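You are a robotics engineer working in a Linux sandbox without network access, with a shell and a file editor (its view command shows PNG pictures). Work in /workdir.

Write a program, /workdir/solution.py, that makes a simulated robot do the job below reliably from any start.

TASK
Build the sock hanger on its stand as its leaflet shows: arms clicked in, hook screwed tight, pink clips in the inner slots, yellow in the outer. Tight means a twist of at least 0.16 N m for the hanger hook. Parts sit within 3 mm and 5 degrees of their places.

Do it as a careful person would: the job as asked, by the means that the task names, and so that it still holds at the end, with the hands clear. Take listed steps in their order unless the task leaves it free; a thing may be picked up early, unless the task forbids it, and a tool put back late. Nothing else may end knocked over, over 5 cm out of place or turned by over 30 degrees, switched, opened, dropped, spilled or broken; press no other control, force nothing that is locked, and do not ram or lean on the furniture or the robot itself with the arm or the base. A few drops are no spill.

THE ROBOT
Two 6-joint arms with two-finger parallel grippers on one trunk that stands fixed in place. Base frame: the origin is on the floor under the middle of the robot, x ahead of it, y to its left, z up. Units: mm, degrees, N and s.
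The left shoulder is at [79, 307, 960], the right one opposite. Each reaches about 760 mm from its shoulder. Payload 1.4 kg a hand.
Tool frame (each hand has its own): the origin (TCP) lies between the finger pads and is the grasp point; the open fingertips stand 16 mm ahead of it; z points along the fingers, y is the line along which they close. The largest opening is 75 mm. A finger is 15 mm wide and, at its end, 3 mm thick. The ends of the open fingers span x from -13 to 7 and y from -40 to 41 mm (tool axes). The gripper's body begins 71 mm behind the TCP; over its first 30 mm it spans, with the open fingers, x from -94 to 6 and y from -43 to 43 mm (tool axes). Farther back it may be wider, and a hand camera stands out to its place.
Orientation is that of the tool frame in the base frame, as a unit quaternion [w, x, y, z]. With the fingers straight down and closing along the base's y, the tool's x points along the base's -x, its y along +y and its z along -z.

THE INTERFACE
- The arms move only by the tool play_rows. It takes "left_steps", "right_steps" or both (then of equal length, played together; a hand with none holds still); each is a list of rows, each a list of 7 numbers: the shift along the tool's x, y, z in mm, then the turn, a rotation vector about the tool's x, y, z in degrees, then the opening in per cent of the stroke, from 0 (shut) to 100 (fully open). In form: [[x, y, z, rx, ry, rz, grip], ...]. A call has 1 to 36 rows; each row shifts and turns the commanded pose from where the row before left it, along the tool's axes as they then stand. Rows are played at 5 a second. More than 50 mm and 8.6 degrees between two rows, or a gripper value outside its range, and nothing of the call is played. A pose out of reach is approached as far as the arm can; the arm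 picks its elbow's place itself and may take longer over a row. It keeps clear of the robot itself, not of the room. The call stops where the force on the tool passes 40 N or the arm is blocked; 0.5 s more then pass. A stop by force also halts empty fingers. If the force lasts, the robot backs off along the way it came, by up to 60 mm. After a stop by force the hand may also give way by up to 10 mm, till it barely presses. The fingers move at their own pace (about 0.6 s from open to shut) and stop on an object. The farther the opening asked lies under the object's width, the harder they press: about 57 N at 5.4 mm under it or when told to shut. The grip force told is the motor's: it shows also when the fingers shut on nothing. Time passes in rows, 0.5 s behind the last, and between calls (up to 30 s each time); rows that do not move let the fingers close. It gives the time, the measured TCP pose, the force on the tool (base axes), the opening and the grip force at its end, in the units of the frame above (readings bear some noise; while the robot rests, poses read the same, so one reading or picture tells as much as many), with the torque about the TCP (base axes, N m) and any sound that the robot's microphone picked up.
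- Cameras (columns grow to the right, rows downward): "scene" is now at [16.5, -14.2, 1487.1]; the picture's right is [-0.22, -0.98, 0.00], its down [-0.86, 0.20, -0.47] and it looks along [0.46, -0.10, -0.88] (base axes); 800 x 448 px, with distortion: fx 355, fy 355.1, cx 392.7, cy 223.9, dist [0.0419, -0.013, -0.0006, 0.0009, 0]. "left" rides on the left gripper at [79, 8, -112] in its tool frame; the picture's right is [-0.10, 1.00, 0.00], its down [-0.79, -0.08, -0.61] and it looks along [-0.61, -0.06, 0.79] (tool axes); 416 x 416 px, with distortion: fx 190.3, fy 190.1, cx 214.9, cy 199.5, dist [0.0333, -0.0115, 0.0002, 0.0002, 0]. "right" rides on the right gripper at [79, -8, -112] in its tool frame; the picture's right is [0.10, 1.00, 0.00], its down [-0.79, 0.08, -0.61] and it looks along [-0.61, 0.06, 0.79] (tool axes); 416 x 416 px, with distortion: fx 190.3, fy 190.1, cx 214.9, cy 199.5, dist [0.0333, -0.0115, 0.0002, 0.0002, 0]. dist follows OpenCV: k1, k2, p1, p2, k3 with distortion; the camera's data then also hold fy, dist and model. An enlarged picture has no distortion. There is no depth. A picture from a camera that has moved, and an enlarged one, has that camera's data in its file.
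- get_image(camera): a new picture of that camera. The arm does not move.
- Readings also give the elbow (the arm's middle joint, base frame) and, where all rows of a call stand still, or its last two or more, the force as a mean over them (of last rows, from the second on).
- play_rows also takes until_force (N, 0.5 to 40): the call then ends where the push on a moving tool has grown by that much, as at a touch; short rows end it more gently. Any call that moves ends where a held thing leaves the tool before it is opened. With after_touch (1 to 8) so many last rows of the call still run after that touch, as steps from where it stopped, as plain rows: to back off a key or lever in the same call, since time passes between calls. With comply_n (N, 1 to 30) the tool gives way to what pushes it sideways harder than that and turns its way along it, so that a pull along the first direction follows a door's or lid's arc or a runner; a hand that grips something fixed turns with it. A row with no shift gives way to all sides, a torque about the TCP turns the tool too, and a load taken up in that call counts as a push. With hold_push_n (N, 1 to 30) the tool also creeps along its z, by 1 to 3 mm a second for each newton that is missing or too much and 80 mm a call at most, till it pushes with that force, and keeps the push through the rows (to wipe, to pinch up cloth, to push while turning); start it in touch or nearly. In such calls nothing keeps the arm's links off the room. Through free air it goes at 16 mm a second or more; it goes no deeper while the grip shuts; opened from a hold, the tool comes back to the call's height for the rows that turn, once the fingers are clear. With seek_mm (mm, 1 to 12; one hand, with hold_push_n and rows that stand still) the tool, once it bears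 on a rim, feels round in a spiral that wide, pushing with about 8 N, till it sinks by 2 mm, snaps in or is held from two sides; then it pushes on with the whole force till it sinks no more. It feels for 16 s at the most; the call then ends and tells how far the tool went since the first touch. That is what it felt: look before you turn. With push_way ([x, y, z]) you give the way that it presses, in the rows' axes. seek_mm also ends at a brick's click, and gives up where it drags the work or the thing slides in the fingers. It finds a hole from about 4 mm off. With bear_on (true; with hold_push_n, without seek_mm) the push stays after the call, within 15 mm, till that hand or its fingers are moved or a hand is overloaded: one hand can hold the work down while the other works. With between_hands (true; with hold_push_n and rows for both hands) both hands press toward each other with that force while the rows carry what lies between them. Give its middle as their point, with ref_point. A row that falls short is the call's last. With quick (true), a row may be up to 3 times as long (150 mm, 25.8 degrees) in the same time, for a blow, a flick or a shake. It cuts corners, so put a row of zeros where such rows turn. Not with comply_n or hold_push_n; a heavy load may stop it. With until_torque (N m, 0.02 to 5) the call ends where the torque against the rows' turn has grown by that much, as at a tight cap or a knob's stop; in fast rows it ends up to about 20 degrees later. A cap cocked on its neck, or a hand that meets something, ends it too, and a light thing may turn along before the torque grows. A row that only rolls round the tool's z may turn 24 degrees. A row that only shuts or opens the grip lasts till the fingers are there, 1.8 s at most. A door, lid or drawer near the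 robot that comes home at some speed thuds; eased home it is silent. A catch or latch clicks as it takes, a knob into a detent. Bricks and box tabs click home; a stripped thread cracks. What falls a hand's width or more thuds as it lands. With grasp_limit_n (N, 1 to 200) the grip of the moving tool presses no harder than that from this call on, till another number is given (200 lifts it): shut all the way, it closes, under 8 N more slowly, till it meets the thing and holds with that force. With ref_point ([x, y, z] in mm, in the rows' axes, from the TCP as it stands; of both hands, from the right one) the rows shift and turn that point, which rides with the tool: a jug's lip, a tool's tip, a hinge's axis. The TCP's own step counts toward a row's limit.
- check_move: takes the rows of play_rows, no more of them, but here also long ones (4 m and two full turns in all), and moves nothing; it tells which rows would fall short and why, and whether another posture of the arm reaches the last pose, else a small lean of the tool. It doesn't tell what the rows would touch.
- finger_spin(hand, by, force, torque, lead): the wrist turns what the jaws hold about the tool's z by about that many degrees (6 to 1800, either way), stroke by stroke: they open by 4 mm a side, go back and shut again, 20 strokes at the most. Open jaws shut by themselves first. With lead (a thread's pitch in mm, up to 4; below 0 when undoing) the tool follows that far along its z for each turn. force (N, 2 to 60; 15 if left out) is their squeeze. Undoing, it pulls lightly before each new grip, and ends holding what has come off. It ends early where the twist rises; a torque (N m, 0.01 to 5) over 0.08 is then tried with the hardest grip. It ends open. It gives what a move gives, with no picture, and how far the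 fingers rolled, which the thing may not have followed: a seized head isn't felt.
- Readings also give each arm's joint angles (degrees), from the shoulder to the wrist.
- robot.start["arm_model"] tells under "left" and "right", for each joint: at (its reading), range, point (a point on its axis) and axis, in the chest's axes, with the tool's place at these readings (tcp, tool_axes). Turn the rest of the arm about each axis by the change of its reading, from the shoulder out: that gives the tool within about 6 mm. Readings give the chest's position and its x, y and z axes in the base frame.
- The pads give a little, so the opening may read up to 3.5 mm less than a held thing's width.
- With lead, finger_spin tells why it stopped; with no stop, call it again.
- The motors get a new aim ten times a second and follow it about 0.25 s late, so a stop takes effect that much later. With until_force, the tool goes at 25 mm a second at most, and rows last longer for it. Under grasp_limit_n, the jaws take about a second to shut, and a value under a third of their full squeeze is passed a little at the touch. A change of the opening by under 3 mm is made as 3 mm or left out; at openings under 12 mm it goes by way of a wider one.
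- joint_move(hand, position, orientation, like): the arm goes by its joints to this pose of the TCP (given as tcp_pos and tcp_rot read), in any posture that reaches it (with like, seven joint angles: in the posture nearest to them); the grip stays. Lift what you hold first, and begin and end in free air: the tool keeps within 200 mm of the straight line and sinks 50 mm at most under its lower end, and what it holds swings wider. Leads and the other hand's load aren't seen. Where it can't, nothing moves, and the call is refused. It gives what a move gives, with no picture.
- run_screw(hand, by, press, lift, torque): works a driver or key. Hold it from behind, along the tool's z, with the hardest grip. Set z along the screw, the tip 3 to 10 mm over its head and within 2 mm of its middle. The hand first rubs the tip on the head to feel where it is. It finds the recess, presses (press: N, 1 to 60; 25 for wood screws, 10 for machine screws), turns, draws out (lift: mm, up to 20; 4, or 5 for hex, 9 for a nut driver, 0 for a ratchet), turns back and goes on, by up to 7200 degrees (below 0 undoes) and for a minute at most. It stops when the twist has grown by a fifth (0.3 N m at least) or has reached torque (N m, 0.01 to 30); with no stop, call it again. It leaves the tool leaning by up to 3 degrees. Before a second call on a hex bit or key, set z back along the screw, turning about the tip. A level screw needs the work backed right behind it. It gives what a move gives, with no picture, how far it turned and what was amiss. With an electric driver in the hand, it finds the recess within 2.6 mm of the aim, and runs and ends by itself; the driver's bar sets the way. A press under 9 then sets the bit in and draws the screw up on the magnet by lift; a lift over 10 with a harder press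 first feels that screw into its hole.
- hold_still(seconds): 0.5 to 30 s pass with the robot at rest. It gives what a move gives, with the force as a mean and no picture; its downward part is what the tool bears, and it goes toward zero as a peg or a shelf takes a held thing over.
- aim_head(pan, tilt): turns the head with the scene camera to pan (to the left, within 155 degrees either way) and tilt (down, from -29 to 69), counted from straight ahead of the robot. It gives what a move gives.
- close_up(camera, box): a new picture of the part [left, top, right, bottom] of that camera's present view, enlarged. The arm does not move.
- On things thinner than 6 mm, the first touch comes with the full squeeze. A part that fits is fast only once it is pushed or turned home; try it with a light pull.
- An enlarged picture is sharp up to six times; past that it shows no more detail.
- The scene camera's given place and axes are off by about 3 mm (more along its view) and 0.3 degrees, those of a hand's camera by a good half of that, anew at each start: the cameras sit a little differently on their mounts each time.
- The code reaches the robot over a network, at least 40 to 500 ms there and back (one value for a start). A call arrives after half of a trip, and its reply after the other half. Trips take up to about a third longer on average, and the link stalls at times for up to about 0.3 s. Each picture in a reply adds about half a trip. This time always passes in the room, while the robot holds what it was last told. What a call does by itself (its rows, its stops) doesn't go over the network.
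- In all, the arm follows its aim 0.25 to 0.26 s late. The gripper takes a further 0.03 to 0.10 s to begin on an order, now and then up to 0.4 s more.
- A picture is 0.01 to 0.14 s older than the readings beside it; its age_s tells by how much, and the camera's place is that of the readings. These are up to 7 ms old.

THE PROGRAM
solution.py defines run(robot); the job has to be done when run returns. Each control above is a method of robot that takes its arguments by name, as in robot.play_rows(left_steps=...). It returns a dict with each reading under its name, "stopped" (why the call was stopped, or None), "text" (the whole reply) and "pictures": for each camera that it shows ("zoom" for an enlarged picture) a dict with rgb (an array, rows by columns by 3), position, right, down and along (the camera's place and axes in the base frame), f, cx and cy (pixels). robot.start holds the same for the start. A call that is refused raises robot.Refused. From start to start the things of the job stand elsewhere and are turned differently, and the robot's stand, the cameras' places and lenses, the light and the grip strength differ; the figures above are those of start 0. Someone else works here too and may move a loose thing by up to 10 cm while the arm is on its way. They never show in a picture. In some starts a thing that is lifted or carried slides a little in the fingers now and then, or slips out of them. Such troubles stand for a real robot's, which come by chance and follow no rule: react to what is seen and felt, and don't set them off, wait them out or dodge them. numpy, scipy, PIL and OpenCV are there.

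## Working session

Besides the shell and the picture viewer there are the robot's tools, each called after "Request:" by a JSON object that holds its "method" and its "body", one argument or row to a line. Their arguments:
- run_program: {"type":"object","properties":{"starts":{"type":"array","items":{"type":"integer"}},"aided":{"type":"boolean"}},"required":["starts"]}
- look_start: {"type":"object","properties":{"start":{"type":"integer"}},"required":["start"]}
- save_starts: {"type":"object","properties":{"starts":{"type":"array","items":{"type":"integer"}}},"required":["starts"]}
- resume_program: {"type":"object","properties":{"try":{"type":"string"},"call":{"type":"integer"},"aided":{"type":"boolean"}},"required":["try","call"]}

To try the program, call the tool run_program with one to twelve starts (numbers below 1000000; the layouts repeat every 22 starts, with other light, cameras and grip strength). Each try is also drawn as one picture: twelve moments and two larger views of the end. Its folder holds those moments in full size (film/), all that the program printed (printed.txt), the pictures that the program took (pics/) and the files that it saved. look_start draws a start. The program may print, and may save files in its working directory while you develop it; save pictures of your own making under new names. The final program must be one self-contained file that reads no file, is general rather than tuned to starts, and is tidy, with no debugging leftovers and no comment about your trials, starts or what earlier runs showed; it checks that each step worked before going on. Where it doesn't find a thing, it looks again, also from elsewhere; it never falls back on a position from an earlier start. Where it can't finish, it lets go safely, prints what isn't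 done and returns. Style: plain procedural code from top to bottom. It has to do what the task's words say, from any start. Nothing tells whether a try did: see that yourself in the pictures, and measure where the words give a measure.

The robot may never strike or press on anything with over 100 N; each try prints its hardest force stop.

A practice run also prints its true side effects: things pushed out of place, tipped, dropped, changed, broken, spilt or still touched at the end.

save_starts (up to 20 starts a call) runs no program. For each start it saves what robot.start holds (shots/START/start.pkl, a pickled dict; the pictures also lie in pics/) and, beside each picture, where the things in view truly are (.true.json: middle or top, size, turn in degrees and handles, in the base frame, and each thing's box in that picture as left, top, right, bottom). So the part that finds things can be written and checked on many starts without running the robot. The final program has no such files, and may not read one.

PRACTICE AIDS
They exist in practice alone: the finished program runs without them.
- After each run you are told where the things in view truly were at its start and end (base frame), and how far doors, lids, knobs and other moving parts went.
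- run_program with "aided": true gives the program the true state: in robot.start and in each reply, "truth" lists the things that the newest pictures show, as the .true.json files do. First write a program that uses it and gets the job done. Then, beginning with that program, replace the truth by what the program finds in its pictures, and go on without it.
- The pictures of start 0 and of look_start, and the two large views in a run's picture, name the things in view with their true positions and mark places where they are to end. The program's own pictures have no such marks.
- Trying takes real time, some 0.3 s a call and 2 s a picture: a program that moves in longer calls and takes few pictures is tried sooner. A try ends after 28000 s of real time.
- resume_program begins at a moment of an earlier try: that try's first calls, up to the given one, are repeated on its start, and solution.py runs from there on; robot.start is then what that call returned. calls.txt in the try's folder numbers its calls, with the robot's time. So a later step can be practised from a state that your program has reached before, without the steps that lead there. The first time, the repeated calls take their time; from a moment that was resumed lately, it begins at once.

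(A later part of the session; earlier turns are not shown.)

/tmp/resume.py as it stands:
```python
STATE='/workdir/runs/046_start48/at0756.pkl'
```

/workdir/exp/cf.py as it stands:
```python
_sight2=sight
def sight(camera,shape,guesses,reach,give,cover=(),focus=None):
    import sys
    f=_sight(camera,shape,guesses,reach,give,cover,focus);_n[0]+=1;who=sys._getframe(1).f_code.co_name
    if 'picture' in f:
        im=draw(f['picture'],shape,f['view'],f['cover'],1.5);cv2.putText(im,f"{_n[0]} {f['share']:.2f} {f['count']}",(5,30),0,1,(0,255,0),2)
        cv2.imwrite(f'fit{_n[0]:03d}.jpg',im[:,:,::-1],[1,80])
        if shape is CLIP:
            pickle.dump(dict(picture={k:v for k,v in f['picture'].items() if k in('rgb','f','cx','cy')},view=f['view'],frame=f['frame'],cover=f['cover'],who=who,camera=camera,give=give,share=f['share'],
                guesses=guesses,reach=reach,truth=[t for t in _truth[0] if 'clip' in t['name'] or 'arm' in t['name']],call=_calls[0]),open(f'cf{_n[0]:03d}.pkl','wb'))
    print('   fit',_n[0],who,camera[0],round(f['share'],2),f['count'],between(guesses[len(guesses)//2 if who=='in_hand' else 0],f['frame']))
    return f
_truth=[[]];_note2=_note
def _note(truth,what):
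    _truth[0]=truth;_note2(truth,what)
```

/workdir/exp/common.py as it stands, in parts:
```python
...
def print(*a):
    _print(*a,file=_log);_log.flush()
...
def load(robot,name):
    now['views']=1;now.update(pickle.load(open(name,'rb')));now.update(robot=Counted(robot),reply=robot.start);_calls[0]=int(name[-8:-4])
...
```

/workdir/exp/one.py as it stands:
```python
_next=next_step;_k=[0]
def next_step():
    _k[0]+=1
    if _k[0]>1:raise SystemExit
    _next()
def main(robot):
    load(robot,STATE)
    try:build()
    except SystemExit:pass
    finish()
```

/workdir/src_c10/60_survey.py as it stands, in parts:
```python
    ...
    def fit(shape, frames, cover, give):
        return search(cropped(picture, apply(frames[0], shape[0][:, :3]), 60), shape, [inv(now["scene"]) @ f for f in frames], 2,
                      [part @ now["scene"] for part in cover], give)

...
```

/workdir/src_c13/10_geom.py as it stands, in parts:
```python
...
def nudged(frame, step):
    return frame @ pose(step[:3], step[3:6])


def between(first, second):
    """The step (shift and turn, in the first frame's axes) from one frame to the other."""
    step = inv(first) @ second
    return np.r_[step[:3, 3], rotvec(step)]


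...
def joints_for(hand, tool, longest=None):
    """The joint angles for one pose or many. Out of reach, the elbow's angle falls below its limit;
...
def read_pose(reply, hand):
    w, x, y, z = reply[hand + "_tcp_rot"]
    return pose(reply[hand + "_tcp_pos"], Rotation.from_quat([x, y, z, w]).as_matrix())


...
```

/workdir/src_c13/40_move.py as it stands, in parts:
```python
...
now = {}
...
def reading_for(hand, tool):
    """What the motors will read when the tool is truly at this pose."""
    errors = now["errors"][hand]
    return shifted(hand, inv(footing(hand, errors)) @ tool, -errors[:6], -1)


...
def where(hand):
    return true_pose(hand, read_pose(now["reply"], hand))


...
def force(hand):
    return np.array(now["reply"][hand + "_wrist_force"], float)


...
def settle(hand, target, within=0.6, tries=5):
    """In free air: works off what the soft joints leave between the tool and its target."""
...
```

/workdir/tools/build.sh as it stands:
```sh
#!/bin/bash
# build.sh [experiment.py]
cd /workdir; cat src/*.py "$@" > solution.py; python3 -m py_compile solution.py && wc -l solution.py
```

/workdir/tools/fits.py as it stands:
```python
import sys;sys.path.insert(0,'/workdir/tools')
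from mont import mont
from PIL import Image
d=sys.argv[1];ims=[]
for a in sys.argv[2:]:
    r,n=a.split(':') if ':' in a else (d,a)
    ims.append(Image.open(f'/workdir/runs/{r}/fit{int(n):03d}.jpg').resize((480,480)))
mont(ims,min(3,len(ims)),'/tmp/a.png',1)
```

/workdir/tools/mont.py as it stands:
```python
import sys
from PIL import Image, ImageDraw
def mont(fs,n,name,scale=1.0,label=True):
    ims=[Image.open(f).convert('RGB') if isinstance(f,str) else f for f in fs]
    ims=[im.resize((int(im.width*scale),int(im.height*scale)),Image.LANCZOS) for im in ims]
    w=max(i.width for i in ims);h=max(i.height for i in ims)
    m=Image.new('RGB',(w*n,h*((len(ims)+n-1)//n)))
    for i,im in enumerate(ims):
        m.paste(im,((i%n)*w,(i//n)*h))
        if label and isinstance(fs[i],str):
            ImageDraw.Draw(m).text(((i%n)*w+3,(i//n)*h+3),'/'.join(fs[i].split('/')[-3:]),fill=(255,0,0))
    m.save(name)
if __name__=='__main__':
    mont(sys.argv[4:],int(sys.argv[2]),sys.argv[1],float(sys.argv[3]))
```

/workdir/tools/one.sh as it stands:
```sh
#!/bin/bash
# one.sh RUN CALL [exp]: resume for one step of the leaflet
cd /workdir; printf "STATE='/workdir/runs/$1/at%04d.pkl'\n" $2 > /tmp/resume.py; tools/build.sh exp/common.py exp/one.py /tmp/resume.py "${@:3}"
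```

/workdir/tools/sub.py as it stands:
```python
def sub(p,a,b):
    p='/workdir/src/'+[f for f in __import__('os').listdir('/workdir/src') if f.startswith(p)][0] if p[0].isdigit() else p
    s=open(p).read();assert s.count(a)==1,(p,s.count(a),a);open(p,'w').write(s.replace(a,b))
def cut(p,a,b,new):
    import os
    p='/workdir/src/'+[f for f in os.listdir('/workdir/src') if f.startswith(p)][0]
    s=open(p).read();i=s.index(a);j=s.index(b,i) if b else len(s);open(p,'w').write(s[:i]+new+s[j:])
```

View /tmp/a.png

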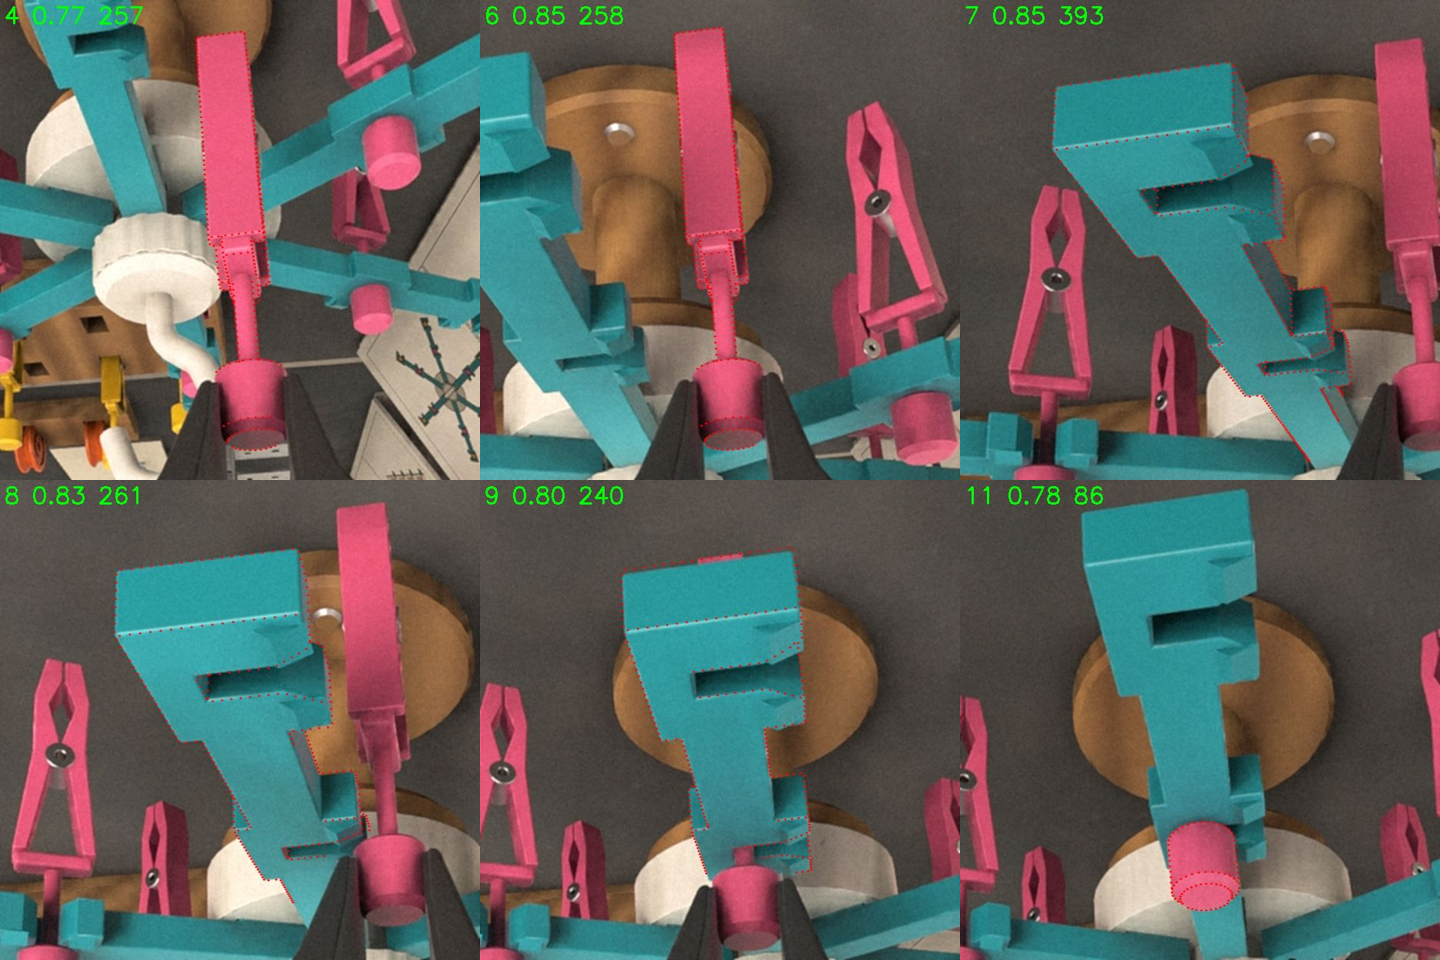

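```bash
cd /workdir; grep -h -B1 "   settle" runs/046_*/log.txt | grep -v "^--" | paste - - | awk '{print $3,$4,$0}' | sed 's/  */ /g' | cut -d' ' -f1,2,14- | sed 's/.*\(see_slot\|see_hub\|find\|in_hand\) \([lr]\).*settle/\1 \2/' | sort | uniq | head -70; grep -c "fit.*see_slot" runs/046_*/log.txt
```

```text
find l 3 [ 0.14 1.3 0.1 0.03 0.03 -0.08] 27
find l 3 [ 0.3 -1.39 0.53 0.16 -0.05 0.09] 47
find l 3 [ 0.45 -1.93 1.24 0.24 0.33 -0.25] 32
find l 3 [ 0.84 0.72 0.65 -0.34 0.04 0.23] 28
find l 3 [ 1.14 0.67 -0.58 -0.04 0.03 -0.04] 35
find l 3 [ 1.81 1.01 0.65 -0.14 -0.02 0.24] 39
find l 3 [ 2.73 -1.3 1.64 0.11 0.09 -0.1 ] 22
find l 3 [ 4.08 -7.12 -1.87 1.18 1.16 -0.81] 33
find l 3 [-0.04 1.76 -0.59 -0.12 -0.03 0.1 ] 8
find l 3 [-0.37 -1.14 1.15 0.12 -0.07 -0.24] 15
find l 3 [-0.86 0.26 -0.83 -0.28 -0.24 0.22] 61
find l 3 [-1.12 0.08 0.49 0.08 0.06 0.05] 20
find l 3 [-1.35 2.11 -0.35 -0.17 0.17 0.41] 32
find l 3 [-1.71 -0.14 -0.32 0.07 -0.29 0.05] 35
find l 3 [-2.56 0.14 -1.25 0.01 -0.19 -0.07] 36
find l 3 [-2.73 -3.68 -2.83 0.56 -0.07 -0.29] 6
find l 3 [1.6 0.47 0.03 0.19 0.12 0.22] 29
find r 3 [ 0.05 -1.9 0.77 0.15 0.18 -0.02] 43
find r 3 [ 0.1 0.97 1.55 0.02 -0.16 -0.17] 33
find r 3 [ 0.21 -1.35 -0.45 0.16 -0.11 -0.12] 42
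find r 3 [ 0.62 1. -0.41 -0.15 0.09 0. ] 23
find r 3 [ 0.72 -0.4 -0.93 -0.09 -0.19 -0.22] 43
find r 3 [ 0.74 -0.51 1.28 0.2 0.04 -0.04] 30
find r 3 [ 0.94 -0.96 0.09 0.12 -0.16 0.01] 27
find r 3 [ 1.11 -0.46 0.65 0.21 0.01 0.18] 45
find r 3 [ 1.21 0.15 0.11 0.31 0.13 -0.24] 44
find r 3 [ 1.24 -1.59 0.46 0.23 0.23 -0.2 ] 24
find r 3 [ 1.35 0.15 -0.14 0.04 0.1 0.14] 27
find r 3 [ 1.83 -1.05 0.48 0.15 -0.06 -0.18] 51
find r 3 [ 2.04 -1.06 0.89 -0.08 0.23 -0.24] 38
find r 3 [ 2.68 0.09 0.38 -0.09 0.27 0.04] 57
find r 3 [-0.52 1.21 0.82 -0.33 0.13 -0.17] 37
find r 3 [-0.78 -1.5 0.02 -0.02 0.03 -0.14] 35
find r 3 [-1.03 -0.65 -0.32 0.03 0.03 -0.11] 64
find r 3 [-1.37 -0.43 0.51 -0.08 0.18 -0.18] 52
find r 3 [-1.48 0.41 -0.77 -0.03 -0.29 0.08] 62
find r 3 [-1.86 -0.58 -0.27 0.22 -0.3 0.07] 22
find r 3 [-1.96 0.58 -1.3 -0.02 -0.04 0.03] 39
find r 3 [-2.11 0.36 0.26 -0.16 -0.32 0. ] 43
find r 3 [-2.22 0.06 -0.05 0.03 -0.2 -0.13] 28
find r 3 [-3.91 -0.18 -1.16 -0.01 -0.35 -0.01] 15
find r 3 [1.09 1.05 0.28 0.04 0.29 0.07] 38
find r 3 [1.19 0.85 0.04 0.01 0.02 0.29] 36
r t 1.5] op 27.6 ["right hand out of reach, approached as far as the arm can: row 1 (row 1: the arm would meet the robot's body; short by 6.0 mm and 1.0 degrees)"]	 settle 3 [ 3.25 -0.64 3.22 0.23 -0.27 -0.2 ] 7
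see_hub l 5 [ 0.57 0.5 -1.61 -0.13 -0.05 -0.1 ] 9
see_hub l 5 [ 0.76 -1.02 -0.73 0.13 0.18 -0.03] 36
see_hub l 5 [ 0.94 -1.25 0.72 -0.13 0.31 -0.22] 26
see_hub l 5 [ 1.22 -0.94 0.99 0.1 0.06 -0.24] 10
see_hub l 5 [ 1.26 0.1 -0.52 0.02 0.25 0.13] 15
see_hub l 5 [ 1.59 0.71 0.15 -0.02 0.23 -0.02] 46
see_hub l 5 [ 1.66 0.31 -0.6 -0.05 0.2 -0.01] 47
see_hub l 5 [ 1.73 1.17 0.96 -0.11 0.12 0.16] 14
see_hub l 5 [ 1.8 1.22 0.35 0.07 0.19 -0.14] 30
see_hub l 5 [ 1.85 1.24 1.06 -0.25 0.11 0.1 ] 21
see_hub l 5 [ 1.98 0. 2.14 0.04 0.3 -0.01] 14
see_hub l 5 [ 2.04 -0.19 1.18 -0.01 -0.03 -0.03] 33
see_hub l 5 [ 3.44 -0.34 0.21 0.02 0.3 0.14] 9
see_hub l 5 [ 4.05 0.82 2.67 0.17 -0.06 -0.12] 9
see_hub l 5 [-0.27 -1.2 0.64 -0.03 -0.03 0.01] 23
see_hub l 5 [-0.8 -0.97 0.04 0.18 0.09 0.13] 20
see_hub l 5 [-0.8 -1.8 -1.57 0.25 -0.01 -0.4 ] 26
see_hub l 5 [-0.86 1.14 -0.19 -0.06 -0.1 -0.11] 29
see_hub l 5 [-0.93 0.99 -1.6 -0.28 -0.18 0.17] 8
see_hub l 5 [-0.99 -0.56 -0.63 0.05 0.02 0.24] 35
see_hub l 5 [-1.11 -1.17 -1.07 0.28 -0.1 0.05] 27
see_hub l 5 [-1.17 -0.41 -0.63 0.35 -0.11 -0.24] 68
see_hub l 5 [-1.32 0.48 -0.35 -0.11 -0.27 -0.04] 26
see_hub l 5 [-1.34 1.94 -0.3 -0.09 -0.02 0.23] 26
see_hub l 5 [-1.42 -0.34 1.67 0.06 0.23 -0.05] 10
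see_hub l 5 [-1.48 -0.71 0.19 0.04 -0.01 -0.2 ] 16
runs/046_start44/log.txt:60
runs/046_start45/log.txt:67
runs/046_start46/log.txt:74
runs/046_start47/log.txt:69
runs/046_start48/log.txt:71
runs/046_start49/log.txt:63
runs/046_start50/log.txt:60
runs/046_start51/log.txt:85
runs/046_start52/log.txt:60
runs/046_start53/log.txt:63
runs/046_start54/log.txt:60
runs/046_start55/log.txt:72
```

```bash
cd /workdir; cat > exp/ml.py <<'EOF'
_play3=play;_moves=[]
def play(hand,steps,**o):
    import sys
    a=read_pose(now['reply'],hand);sl=now['slack'][hand].copy();who=[sys._getframe(k).f_code.co_name for k in(1,2)]
    d=_play3(hand,steps,**o);r=now['reply']
    _moves.append(dict(hand=hand,a=a,b=read_pose(r,hand),steps=np.array(steps),o=o,done=d,who=who,slack=sl,call=_calls[0],q=r[hand+'_joint angles'],F=force(hand),T=r[hand+'_ft_torque'],aim=_aim[0],clock=r['clock']))
    pickle.dump(_moves[-1],_mf);_mf.flush()
    return d
_mf=open('moves.pkl','wb');_aim=[None];_move3=move
def move(hand,*poses,**o):
    import sys
    _aim[0]=(reading_for(hand,poses[-1]),sys._getframe(1).f_code.co_name) if poses else None
    try:return _move3(hand,*poses,**o)
    finally:_aim[0]=None
_play2=1
EOF
tools/one.sh 047_start48 769 exp/tl.py exp/cf.py exp/ml.py
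```

```text
2422 solution.py
```

Request:
{"method": "resume_program", "body": {
  "try": "046_start48",
  "call": 756,
  "aided": true
}}

```text
start 48: the program ran to its end; ended at 1319 s after 64 calls; force stops 0; side effects: none; picture: runs/048_start48/film.png
truly, at the start (base frame, mm): hanger arm middle [309.0, 266.0, 738.0], turned -102.0 degrees; pink hanger clip middle [278.0, -187.0, 769.0], turned -89.0 degrees; yellow hanger clip middle [279.0, -231.0, 769.0], turned -89.0 degrees; hanger arm middle [356.0, 256.0, 738.0], turned -102.0 degrees; pink hanger clip middle [323.0, -230.0, 769.0], turned -89.0 degrees; yellow hanger clip middle [322.0, -186.0, 769.0], turned -89.0 degrees; hanger arm middle [403.0, 246.0, 738.0], turned -102.0 degrees; pink hanger clip middle [366.0, -185.0, 769.0], turned -89.0 degrees; yellow hanger clip middle [367.0, -229.0, 769.0], turned -89.0 degrees; hanger arm middle [450.0, 236.0, 738.0], turned -102.0 degrees; pink hanger clip middle [411.0, -228.0, 769.0], turned -89.0 degrees; yellow hanger clip middle [410.0, -184.0, 769.0], turned -89.0 degrees; hanger arm middle [497.0, 226.0, 738.0], turned -102.0 degrees; pink hanger clip middle [454.0, -183.0, 769.0], turned -89.0 degrees; yellow hanger clip middle [455.0, -227.0, 769.0], turned -89.0 degrees; hanger arm middle [544.0, 216.0, 738.0], turned -102.0 degrees
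truly, at the end (base frame, mm): hanger arm middle [499.0, 55.0, 811.0], turned 95.0 degrees; pink hanger clip middle [436.0, 11.0, 788.0], turned -24.0 degrees; yellow hanger clip middle [279.0, -231.0, 769.0], turned -89.0 degrees; hanger arm middle [568.0, 22.0, 810.0], turned 35.0 degrees; pink hanger clip middle [497.0, 55.0, 788.0], turned -84.0 degrees; yellow hanger clip middle [322.0, -186.0, 769.0], turned -89.0 degrees; hanger arm middle [442.0, -62.0, 810.0], turned -145.0 degrees; pink hanger clip middle [443.0, -63.0, 788.0], turned -144.0 degrees; yellow hanger clip middle [367.0, -229.0, 769.0], turned -89.0 degrees; hanger arm middle [510.0, -96.0, 810.0], turned -85.0 degrees; pink hanger clip middle [512.0, -95.0, 788.0], turned -85.0 degrees; yellow hanger clip middle [410.0, -184.0, 769.0], turned -89.0 degrees; hanger arm middle [437.0, 13.0, 810.0], turned 155.0 degrees; pink hanger clip middle [568.0, 24.0, 788.0], turned -145.0 degrees; yellow hanger clip middle [455.0, -227.0, 769.0], turned -89.0 degrees; hanger arm middle [573.0, -54.0, 810.0], turned -25.0 degrees
['Not done: 6 yellow part(s) not in place']
calls 833 real 83 built 13
```

```bash
cd /workdir; cat > tools/mv.py <<'EOF'
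import sys,pickle;sys.path.insert(0,'/workdir/tools')
from dev import *
def moves(run):
    f=open(f'/workdir/runs/{run}/moves.pkl','rb');out=[]
    while True:
        try:out.append(pickle.load(f))
        except EOFError:return out
if __name__=='__main__':
    for m in moves(sys.argv[1]):
        if m['aim'] is None:continue
        h=m['hand'];c=m['a']
        for s in m['steps']:c=nudged(c,s)
        q=lambda T:joints_for(h,T)
        print(m['call'],m['aim'][1][:10].ljust(10),len(m['steps']),'cmd',(q(c)-q(m['a'])).round(2),'got',(q(m['b'])-q(m['a'])).round(2),'miss',between(m['b'],m['aim'][0])[:3].round(1))
EOF
python3 tools/mv.py 048_start48 | cut -c1-200
```

```text
771 release    4 cmd [-0.43 -2.09 -3.03  4.76 -0.14 -0.55] got [-0.37 -2.08 -2.89  4.37 -0.14 -0.63] miss [ 2.  -1.7  1.4]
772 travel     30 cmd [-83.04 -33.02  13.86  35.11 -16.28 -61.59] got [-83.5  -33.32  13.88  35.31 -16.24 -62.09] miss [-2.8 -1.7 -1.3]
784 travel     41 cmd [104.03  51.27 -30.04 -51.18 -14.    11.64] got [103.94  51.22 -30.39 -51.06 -14.05  11.67] miss [-1.7  0.3 -1. ]
786 pick       3 cmd [-0.73 -0.61  6.56 -8.79 -2.08  0.74] got [-0.49 -0.28  6.6  -8.77 -1.55  0.65] miss [-0.1  0.9 -0.2]
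788 pick       3 cmd [-0.5  -0.26  4.53 -6.41 -1.14  0.31] got [-0.53 -0.19  4.11 -5.73 -1.09  0.35] miss [-0.   0.1  0.6]
790 <genexpr>  3 cmd [-0.06 -1.79 -1.78  3.79 -0.19 -0.66] got [-0.06 -1.55 -2.05  3.56 -0.4  -0.33] miss [ 1.2 -0.1 -0.5]
791 <genexpr>  3 cmd [-0.06 -1.76 -1.55  3.28  0.45  0.53] got [-0.16 -1.37 -2.28  3.84 -0.11 -0.07] miss [ 0.8 -1.3 -0.7]
793 travel     32 cmd [-39.7    0.16 -16.97  40.15 -16.34 -40.16] got [-40.19  -0.89 -14.83  39.75 -16.5  -40.13] miss [-3.3  1.6  0.4]
797 settle     2 cmd [-0.95 -2.45  5.22 -5.23 -3.29  1.14] got [-0.79 -2.86  5.9  -5.94 -2.79  1.1 ] miss [-1.5  0.7  0.5]
798 settle     2 cmd [ 0.13  0.67 -0.66  0.68 -0.09 -0.33] got [ 0.03  0.09 -0.09 -0.06 -0.31 -0.05] miss [-0.6  0.8 -0.2]
799 slide_clip 8 cmd [  0.06   3.94  10.39 -14.48   0.54   0.38] got [  0.22   4.72   8.89 -13.16   0.01   0.03] miss [ 0.5 -0.7 -2.1]
802 settle     2 cmd [-0.06 -3.5   5.8  -3.93 -0.84  0.5 ] got [-0.01 -3.25  5.83 -3.94 -0.34  0.74] miss [ 1.  -0.7  0.2]
803 settle     2 cmd [ 0.02 -0.08  0.24 -0.16  0.37 -0.6 ] got [ 0.08 -0.16  0.34 -0.26 -0.02 -0.32] miss [ 1.2 -0.1 -0.2]
804 settle     2 cmd [-0.07  0.27  0.07 -0.02  0.09  0.56] got [-0.09 -0.01  0.43 -0.5   0.04  0.29] miss [-0.6  0.1 -0.6]
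805 settle     2 cmd [ 0.05  0.03 -0.35  0.61 -0.11 -0.59] got [ 0.   -0.   -0.32  0.36  0.01 -0.46] miss [ 0.4 -0.6  0.1]
806 settle     2 cmd [-0.01  0.02  0.16  0.04 -0.01  0.65] got [-0.03  0.    0.25  0.03 -0.01  0.39] miss [-1.1  1.  -0.3]
808 settle     2 cmd [ 0.3  -1.17  1.76 -1.72 -0.44  0.71] got [ 0.31 -0.91  1.38 -0.99 -0.08  0.46] miss [ 0.9 -0.   0.4]
809 settle     2 cmd [-0.13  0.34  0.1  -0.15 -0.02  0.1 ] got [-0.02  0.06  0.31 -0.71  0.03  0.57] miss [-0.  -0.5 -0.6]
810 settle     2 cmd [-0.02 -0.18 -0.25  0.6  -0.07 -0.68] got [-0.02  0.1  -0.89  1.03 -0.02 -0.29] miss [ 2.1 -1.5  1.1]
811 settle     2 cmd [-0.01 -0.22  0.6  -0.72 -0.04 -0.03] got [-0.07 -0.04  0.37 -0.34 -0.31 -0.44] miss [ 1.4 -1.1  0.6]
812 settle     2 cmd [ 0.13 -0.04  0.21 -0.14  0.57  0.66] got [ 0.08 -0.15  0.99 -1.15  0.15  0.71] miss [-0.7  0.3 -1.2]
813 slide_clip 6 cmd [ 0.61 -2.6   4.41 -2.14  0.27  0.6 ] got [ 0.5  -2.41  3.85 -2.88  1.08 -0.07] miss [-0.  -7.1  0.4]
814 slide_clip 4 cmd [ 0.45 -1.79  3.36 -2.57  0.42  2.77] got [ 0.52 -1.77  3.23 -1.19  0.88  2.65] miss [-2.8 -0.   0.5]
816 slide_clip 4 cmd [-0.09  0.94  0.63 -1.43 -0.84  0.18] got [-0.21  0.22  0.74 -1.12 -0.77  0.43] miss [-0.9  0.9  2.4]
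818 release    4 cmd [-0.12 -2.79 -2.6   5.41  0.29 -0.3 ] got [-0.07 -2.66 -1.91  4.64 -0.03 -0.09] miss [0.  1.2 1.3]
822 release    4 cmd [-0.05 -2.06 -2.74  4.86 -0.02 -0.07] got [-0.02 -2.02 -3.25  5.14 -0.03  0.04] miss [ 2.2 -0.3  1.4]
823 travel     25 cmd [-62.23 -35.86  12.21  39.94  37.12  22.76] got [-62.59 -36.21  12.64  39.78  36.76  22.44] miss [-1.7  0.9 -1. ]
```

```bash
cd /workdir; cat > /tmp/e.py <<'EOF'
import sys;sys.path.insert(0,'/workdir/tools')
from sub import sub,cut
cut('40','def settle(','def set_width','''def settle(hand, target, within=0.6):
    """In free air: works off what the soft joints leave between the tool and its target, and grows less exacting with each try."""
    for tries in range(7):
        off = max(map(size, between(where(hand), target).reshape(2, 3)))
        if off < within + tries ** 2 / 16 or off > 4.5 and tries > 2:
            break
        move(hand, target, pace=20)


''')
sub('75','settle(hand, tool, 0.8, 3)','settle(hand, tool, 0.8)')
EOF
python3 /tmp/e.py; grep -n "settle(" src/*; grep -n -B12 -A8 "fit 179 " runs/046_start53/log.txt | cut -c1-170;  grep -n -B10 -A8 "fit 300 " runs/046_start55/log.txt | cut -c1-170; python3 tools/fits.py 046_start53 176 177 178 179 046_start55:298 046_start55:299 046_start55:300 046_start55:301 046_start55:302
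```

```text
src/40_move.py:128:def settle(hand, target, within=0.6):
src/75_carry.py:146:    settle(hand, tool, 0.8)
src/80_build.py:57:    settle(hand, raised(tool, 9))
src/80_build.py:83:            settle(hand, raised(tool, height), 0.5)
src/80_build.py:147:        settle(hand, at_slot(hub, stop, out, outward), 0.6)
src/80_build.py:171:    settle(hand, at_slot(hub, stop, clear, up=80), 1.2)
src/80_build.py:206:        settle(hand, raised(tool, height), 0.5)
406-block 4.2 [0. 0. 0.]
407---- call 719 real 1343
408-1182.6 yellow hole [ 532. -292.  799.] right -> slot ('yellow', 0)   -5 60 [7.4, 0.3, 0.0, 0.0, 0.0, 1.2]
409-   way 10 [1008, 929, 909, 908, 908, 889] 1.0
410-   fit 173 find r 0.85 297 [11.66  1.64 -0.05 -1.51  9.23  0.13]
411-   fit 174 find r 0.81 263 [12.73 -0.22 -1.76 -0.06 11.72 -0.03]
412-   fit 175 in_hand r 0.81 293 [-0.29  0.2   0.11  1.7   1.73 -0.09]
413-   way 151 [856, 881, 884, 917, 932, 933, 942, 959, 956] 8.0
414-   fit 176 in_hand r 0.87 289 [ 0.69 -0.61  0.11  0.65  0.85 -0.01]
415-   fit 177 see_slot r 0.93 163 [ 1.57 -2.32  0.04  0.47  0.27 -0.28]
416-   settle 5 [-0.6   1.13 -0.89 -0.   -0.01 -0.05] 22
417-   fit 178 in_hand r 0.48 29 [-0.33  0.09  4.06 -0.03 -0.02  0.  ]
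418:   fit 179 in_hand r 0.62 34 [-4.75  3.61  4.08 28.98 35.13  0.01]
419-   fit 180 see_slot r 0.0 0 [ 2.99  5.73 -7.6  -0.    0.    0.  ]
420-   fit 181 see_slot r 0.0 0 [ 0.37  1.78 -7.81 -0.    0.    6.  ]
421-Setback: the hand's camera does not make out an arm's slot
422-   way 4227 [831, 909, 989, 996, 981, 997, 946, 924, 909, 876, 845, 816, 789] 1004.0
423-   way 17 [783, 863, 904, 904, 905, 904, 903, 983] 2.0
424-   check ('arm', 0) 0.9 433 [ 0.46 -0.02  0.04 -0.38  0.15 -0.18]
425-   check ('arm', 4) 0.91 483 [-0.11  0.64  0.08  0.4  -0.2  -0.35]
426-   check ('arm', 2) 0.86 465 [-0.39 -0.6   0.05 -0.24  0.26  0.03]
661-1817.0 yellow hole [ 639. -267.  804.] right -> slot ('yellow', 5)   21 55 [1.6, 0.0, 0.0, 0.0, 1.6]
662-   way 8 [858, 920, 923, 923, 920, 918, 998] 1.0
663-   way 9 [1009, 935, 916, 916, 915, 915, 875] 1.0
664-   fit 294 find r 0.76 288 [12.26  3.14 -4.47 -0.58 11.04  0.09]
665-   fit 295 find r 0.76 285 [11.95  0.94 -1.99  0.67 11.84 -0.05]
666-   fit 296 in_hand r 0.71 335 [-0.41 -0.14 -0.76 -1.58  0.94  0.05]
667-   way 100 [856, 914, 951, 930, 912] 24.0
668-   fit 297 in_hand r 0.71 336 [ 1.47  1.83 -0.17 -1.28  1.4   0.03]
669-   fit 298 see_slot r 0.74 365 [-0.53  3.3  -2.09 -0.14  0.12  0.22]
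670-   fit 299 in_hand r 0.59 94 [-0.83 -0.67 -0.44 -0.71  0.22  0.  ]
671:   fit 300 in_hand r 0.68 92 [ -5.    -4.81   0.72 -20.3   19.68   0.29]
672-   fit 301 see_slot r 0.48 194 [ 1.34  0.53 -0.58 -0.5   0.16  0.47]
673-   fit 302 see_slot r 0.46 229 [ 6.42 -0.32 -1.95 -1.52  0.19  4.31]
674-Setback: the hand's camera does not make out an arm's slot
675-   way 188 [838, 861, 919, 957, 933, 913, 895, 856, 841, 827, 769] 23.0
676-   way 18 [776, 856, 916, 915, 913, 910, 908, 908, 909, 913, 956] 2.0
677-   check ('arm', 1) 0.92 411 [ 1.86 -0.19  0.85 -0.82 -0.64 -0.26]
678-   check ('arm', 5) 0.84 439 [ 1.19  0.06  1.05  0.43 -0.21 -0.08]
679-   check ('arm', 3) 0.9 489 [ 0.56  0.17 -0.05  0.65  0.61 -0.18]
```

View /tmp/a.png

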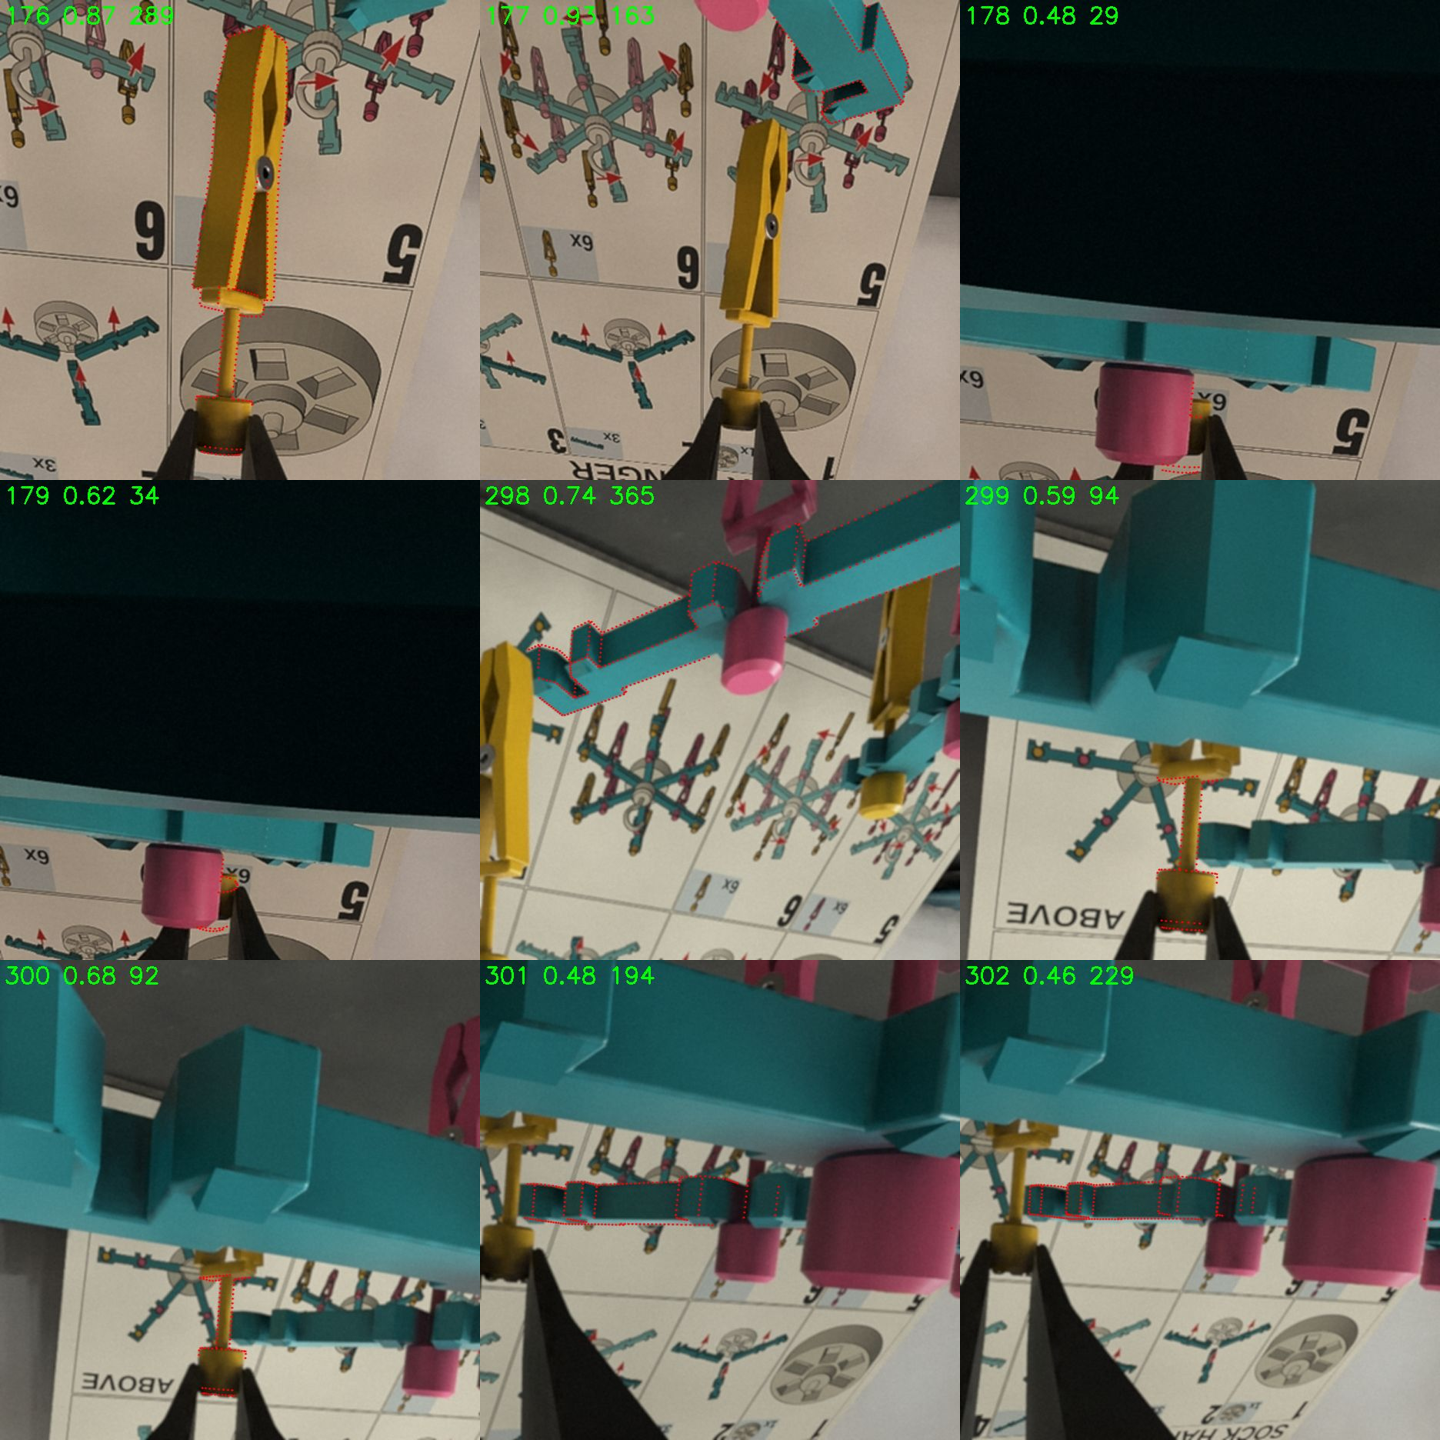

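```bash
cd /workdir; python3 - <<'EOF'
import glob,re,collections,numpy as np
S=collections.defaultdict(list)
for f in sorted(glob.glob('runs/04[0-6]_*/log.txt')+glob.glob('runs/03[5-9]_*/log.txt')):
    cur=None
    for l in open(f):
        m=re.match(r"[\d.]+ (pink|yellow) (\w+) \[.*?\] (\w+) -> (\w+) \('(\w+)', (\d)\) (via)? *(\d*) (-?\d+) (\d+) \[",l)
        if m and m.group(4)=='slot':
            cur=dict(f=f[5:16],k=m.group(5)[0]+m.group(6),h=int(m.group(9)),t=int(m.group(10)),s=[],ih=[],seat=None,sb=None,src=m.group(2));S[cur['t']].append(cur)
        elif re.match(r"[\d.]+ \w+ \w+ \[",l):cur=None
        elif cur is not None:
            m=re.match(r"   fit \d+ (\w+) \w ([\d.]+) (\d+)",l)
            if m and m.group(1)=='see_slot':cur['s'].append(float(m.group(2)))
            if m and m.group(1)=='in_hand':cur['ih'].append(int(m.group(3)))
            if m and m.group(1)=='into_slot':cur['seat']=int(m.group(3));cur=None
            elif l.startswith('Setback'):cur['sb']=l[9:50].strip();cur=None
for t in sorted(S):
    v=[min(c['s']) for c in S[t] if c['s']]
    if v:print(t,len(v),'min share pct',np.percentile(v,[0,10,50]).round(2),'inhand min count',np.percentile([min(c['ih']) for c in S[t] if c['ih']],[0,10,50]).round(),'seat count',np.percentile([c['seat'] or 0 for c in S[t]],[10,50]).round(),[(c['f'],c['k'],c['h'],c['sb']) for c in S[t] if c['sb']])
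EOF
```

```text
20 1 min share pct [0.91 0.91 0.91] inhand min count [331. 331. 331.] seat count [273. 273.] []
25 119 min share pct [0.26 0.78 0.85] inhand min count [ 69. 135. 280.] seat count [ 88. 274.] [('041_start12', 'p4', 20, 'forced pink lift'), ('041_start12', 'y2', 105, 'forced yellow lift'), ('041_start13', 'y3', -94, 'forced yellow place'), ('041_start6/', 'p4', 1, 'forced pink travel'), ('041_start9/', 'p2', 52, 'forced pink travel')]
30 35 min share pct [0.73 0.76 0.84] inhand min count [132. 140. 294.] seat count [147. 277.] []
35 50 min share pct [0.6  0.75 0.82] inhand min count [ 84. 144. 228.] seat count [165. 296.] []
40 46 min share pct [0.36 0.7  0.81] inhand min count [108. 158. 238.] seat count [  0. 294.] [('041_start15', 'p1', 7, 'forced pink travel'), ('041_start16', 'p1', 6, 'forced pink lift'), ('041_start16', 'y4', 4, 'forced yellow travel'), ('041_start16', 'y4', -15, 'the yellow part is not where it was seen'), ('042_start31', 'p0', 25, 'the fingers did not get the pink part'), ('042_start31', 'p5', 50, 'the pink part is not where it was seen'), ('042_start31', 'p1', 11, 'the pink part is not where it was seen'), ('042_start31', 'p3', -44, 'the pink part is not where it was seen')]
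45 44 min share pct [0.34 0.7  0.81] inhand min count [ 58. 116. 232.] seat count [238. 310.] [('041_start13', 'p0', -71, 'forced pink lift'), ('041_start16', 'y4', 25, 'the yellow part is not where it was seen'), ('041_start9/', 'y1', 21, 'forced yellow place')]
50 49 min share pct [0.12 0.71 0.81] inhand min count [107. 136. 191.] seat count [237. 325.] [('042_start24', 'p5', 45, "the hand's camera does not make out an ar"), ('042_start38', 'p5', 63, "the hand's camera does not make out an ar"), ('042_start43', 'p4', 8, "the hand's camera does not make out an ar")]
55 20 min share pct [0.46 0.62 0.81] inhand min count [ 72.  91. 193.] seat count [  0. 292.] [('042_start31', 'p1', -63, 'the fingers did not get the pink part'), ('042_start31', 'p1', -84, 'the fingers did not get the pink part'), ('046_start49', 'y5', 20, 'the part sits so in the fingers that its'), ('046_start55', 'y5', 21, "the hand's camera does not make out an ar")]
60 8 min share pct [0.   0.52 0.8 ] inhand min count [ 29. 126. 298.] seat count [  0. 303.] [('046_start53', 'y0', -5, "the hand's camera does not make out an ar")]
65 8 min share pct [0.   0.33 0.84] inhand min count [215. 216. 224.] seat count [144. 272.] [('042_start43', 'p0', -34, "the hand's camera does not make out an ar")]
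70 6 min share pct [0.65 0.66 0.74] inhand min count [200. 202. 246.] seat count [  0. 254.] []
75 13 min share pct [0.53 0.7  0.8 ] inhand min count [220. 231. 285.] seat count [240. 281.] []
80 9 min share pct [0.38 0.65 0.75] inhand min count [ 76. 158. 283.] seat count [  0. 235.] [('046_start46', 'p0', -72, 'the left hand stopped on its way: None')]
85 1 min share pct [0.83 0.83 0.83] inhand min count [285. 285. 285.] seat count [267. 267.] []
```

```bash
cd /workdir; grep -n -B12 -A4 "Setback" runs/046_start46/log.txt | cut -c1-260;  grep -n -B12 -A3 "Setback" runs/046_start49/log.txt | cut -c1-200; grep -n -B8 -A30 "Setback" runs/046_start54/log.txt | grep -v "check\|fit " | cut -c1-200
```

```text
331-1062.4 pink slot [603.   6. 818.] left -> slot ('pink', 0)   -72 80 [12.5, 0.3, 0.3, 0.3, 0.9]
332-   way 19 [863, 921, 916, 914, 915, 920, 883] 5.0
333-   fit 134 find l 0.73 249 [ 3.28 -1.49  0.74 -0.35  0.14  0.05]
334-   fit 135 find l 0.63 312 [-0.87 -1.17 -0.59 -1.18  0.41  0.02]
335-   fit 136 see_slot l 0.75 375 [ 0.16 -2.   -0.06 -0.08 -0.28  2.18]
336-out 6.8 0.5
337-   fit 137 see_slot l 0.84 376 [ 0.19 -2.62 -0.05 -0.06 -0.29  2.02]
338-out -1.7 0.6
339-   fit 138 in_hand l 0.64 345 [-0.08 -0.1   1.16  0.26  0.04  0.01]
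340-   fit 139 in_hand l 0.64 345 [ -0.87  -3.32   2.01 -26.04   7.17   0.01]
341-   way 126 [910, 946, 943, 941, 941, 944] 24.0
342-   play#636 travel  l t 1093.8 [678.41 -41.77 916.54]  F [-6.1  1.4  1.2] op 11.4  ['left hand out of reach, approached as far as the arm can: row 25 (row 25: the arm is stretched; short by 10.0 mm and 0.0 degrees)']
343:Setback: the left hand stopped on its way: None
344-   way 146 [916, 939, 967, 950, 906, 887, 830, 797, 799] 9.0
345-   arrival 5.8
346-   way 19 [774, 854, 915, 918, 919, 919, 917, 914, 994] 3.0
347-   check ('arm', 5) 0.86 390 [ 0.38  0.37  0.1   0.2   0.33 -0.06]
593-1630.9 yellow hole [ 449. -187.  800.] right -> slot ('yellow', 5)   20 55 [0.2, 0.0, 0.0, 0.0, 2.3]
594-   way 8 [858, 920, 925, 926, 924, 919, 978] 1.0
595-   way 10 [1009, 931, 911, 911, 910, 909, 907, 907, 908, 891] 1.0
596-   fit 279 find r 0.87 299 [13.24 -0.29 -2.2   0.61 10.91 -0.1 ]
597-   fit 280 find r 0.83 265 [ 9.83 -3.32 -1.75  2.8   9.39 -0.26]
598-   fit 281 in_hand r 0.84 326 [ 1.16  0.54  0.04 -0.55  0.81 -0.01]
599-   way 135 [855, 888, 879, 875, 917, 955, 960, 951] 8.0
600-   fit 282 in_hand r 0.82 329 [ 0.89  1.   -0.2  -0.85  0.75 -0.03]
601-   fit 283 see_slot r 0.92 370 [ 0.62  1.55 -1.32  0.03 -0.5   0.11]
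602-   settle 5 [ 4.18 -0.37  1.12 -0.19  0.37  0.04] 8
603-   fit 284 in_hand r 0.81 218 [ 0.29  0.3   0.12 -0.51  0.48 -0.01]
604-   fit 285 see_slot r 0.87 301 [-0.54  2.19  0.13 -0.13  0.03 -0.19]
605:Setback: the part sits so in the fingers that its place is out of reach
606-   way 238 [839, 915, 964, 990, 1021, 983, 947, 930, 915, 878, 841, 850, 792] 22.0
607-   way 17 [781, 861, 904, 908, 910, 909, 908, 906, 903, 901, 941] 2.0
608-   check ('arm', 0) 0.85 429 [ 0.38 -0.21  0.02 -0.1  -0.08 -0.02]
189-down r t 611.8 [ 491.29 -115.76  829.3 ] [ 0.06 -0.49  1.07 -0.03  0.02  0.09] F [-3.3 -1.5  3.3] op 10.7  
190-   play#343 into_pocket 10 r t 614.0 [ 491.89 -116.36  826.87]  F [-1.3  1.9 15.9] op 10.7  
191-peg 0 [22.85  0.88 -1.29]
192-   play#344 into_pocket 26 r t 616.2 [ 491.43 -116.36  823.49]  F [-7.1  0.1 25.9] op 10.7  ['heard: snap']
193---- call 347 real 687
194:Setback: no way was found to bring the next arm part to its place
195-   way 6 [892, 915, 918, 919, 938, 933, 992] 0.0
201-   leaflet 0.95 515 [-54.49   2.87  -4.68  -0.    -0.    -0.07]
202-   lying scene block [467 244] 0.47 0.81 [ 353. -245.  719.] [ 0.01 -0.    1.  ]
203-   lying scene arm [364 139] 0.44 0.89 [652. 114. 737.] [-0.    0.01  1.  ]
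204-   lying scene hook [668 323] 0.47 0.25 [ 233. -466.  718.] [-0.  0.  1.]
205-   lying scene hook [362 343] 0.35 0.19 [205.  22. 719.] [ 0. -0.  1.]
206-   lying scene hook [383  89] 0.34 0.91 [698. -29. 740.] [ 0.29 -0.94 -0.17]
207-survey [('arm', [652.0, 114.0, 737.0], 1), ('hook', [698.0, -29.0, 740.0], 100)] 12 built 5 twist -4.5
208-leaflet 49.7 [0. 0. 0.]
209-block 4.7 [0. 0. 0.]
210-cost 2.9
211-630.9 fetch arm [652. 114. 737.] 1 left -> [457.  68. 734.] 6 [21. -0.  6.] [ 0.26 -0.94] [ 0.25 -0.92]
212-   way 19 [1009, 927, 920, 931, 935, 932, 922, 907, 847] 2.0
215-   settle 3 [-0.04  1.76 -0.59 -0.12 -0.03  0.1 ] 8
217-   way 70 [790, 836, 874, 876, 857, 817, 776] 3.0
219-   way 17 [780, 860, 904, 909, 911, 910, 907, 901, 960] 2.0
```

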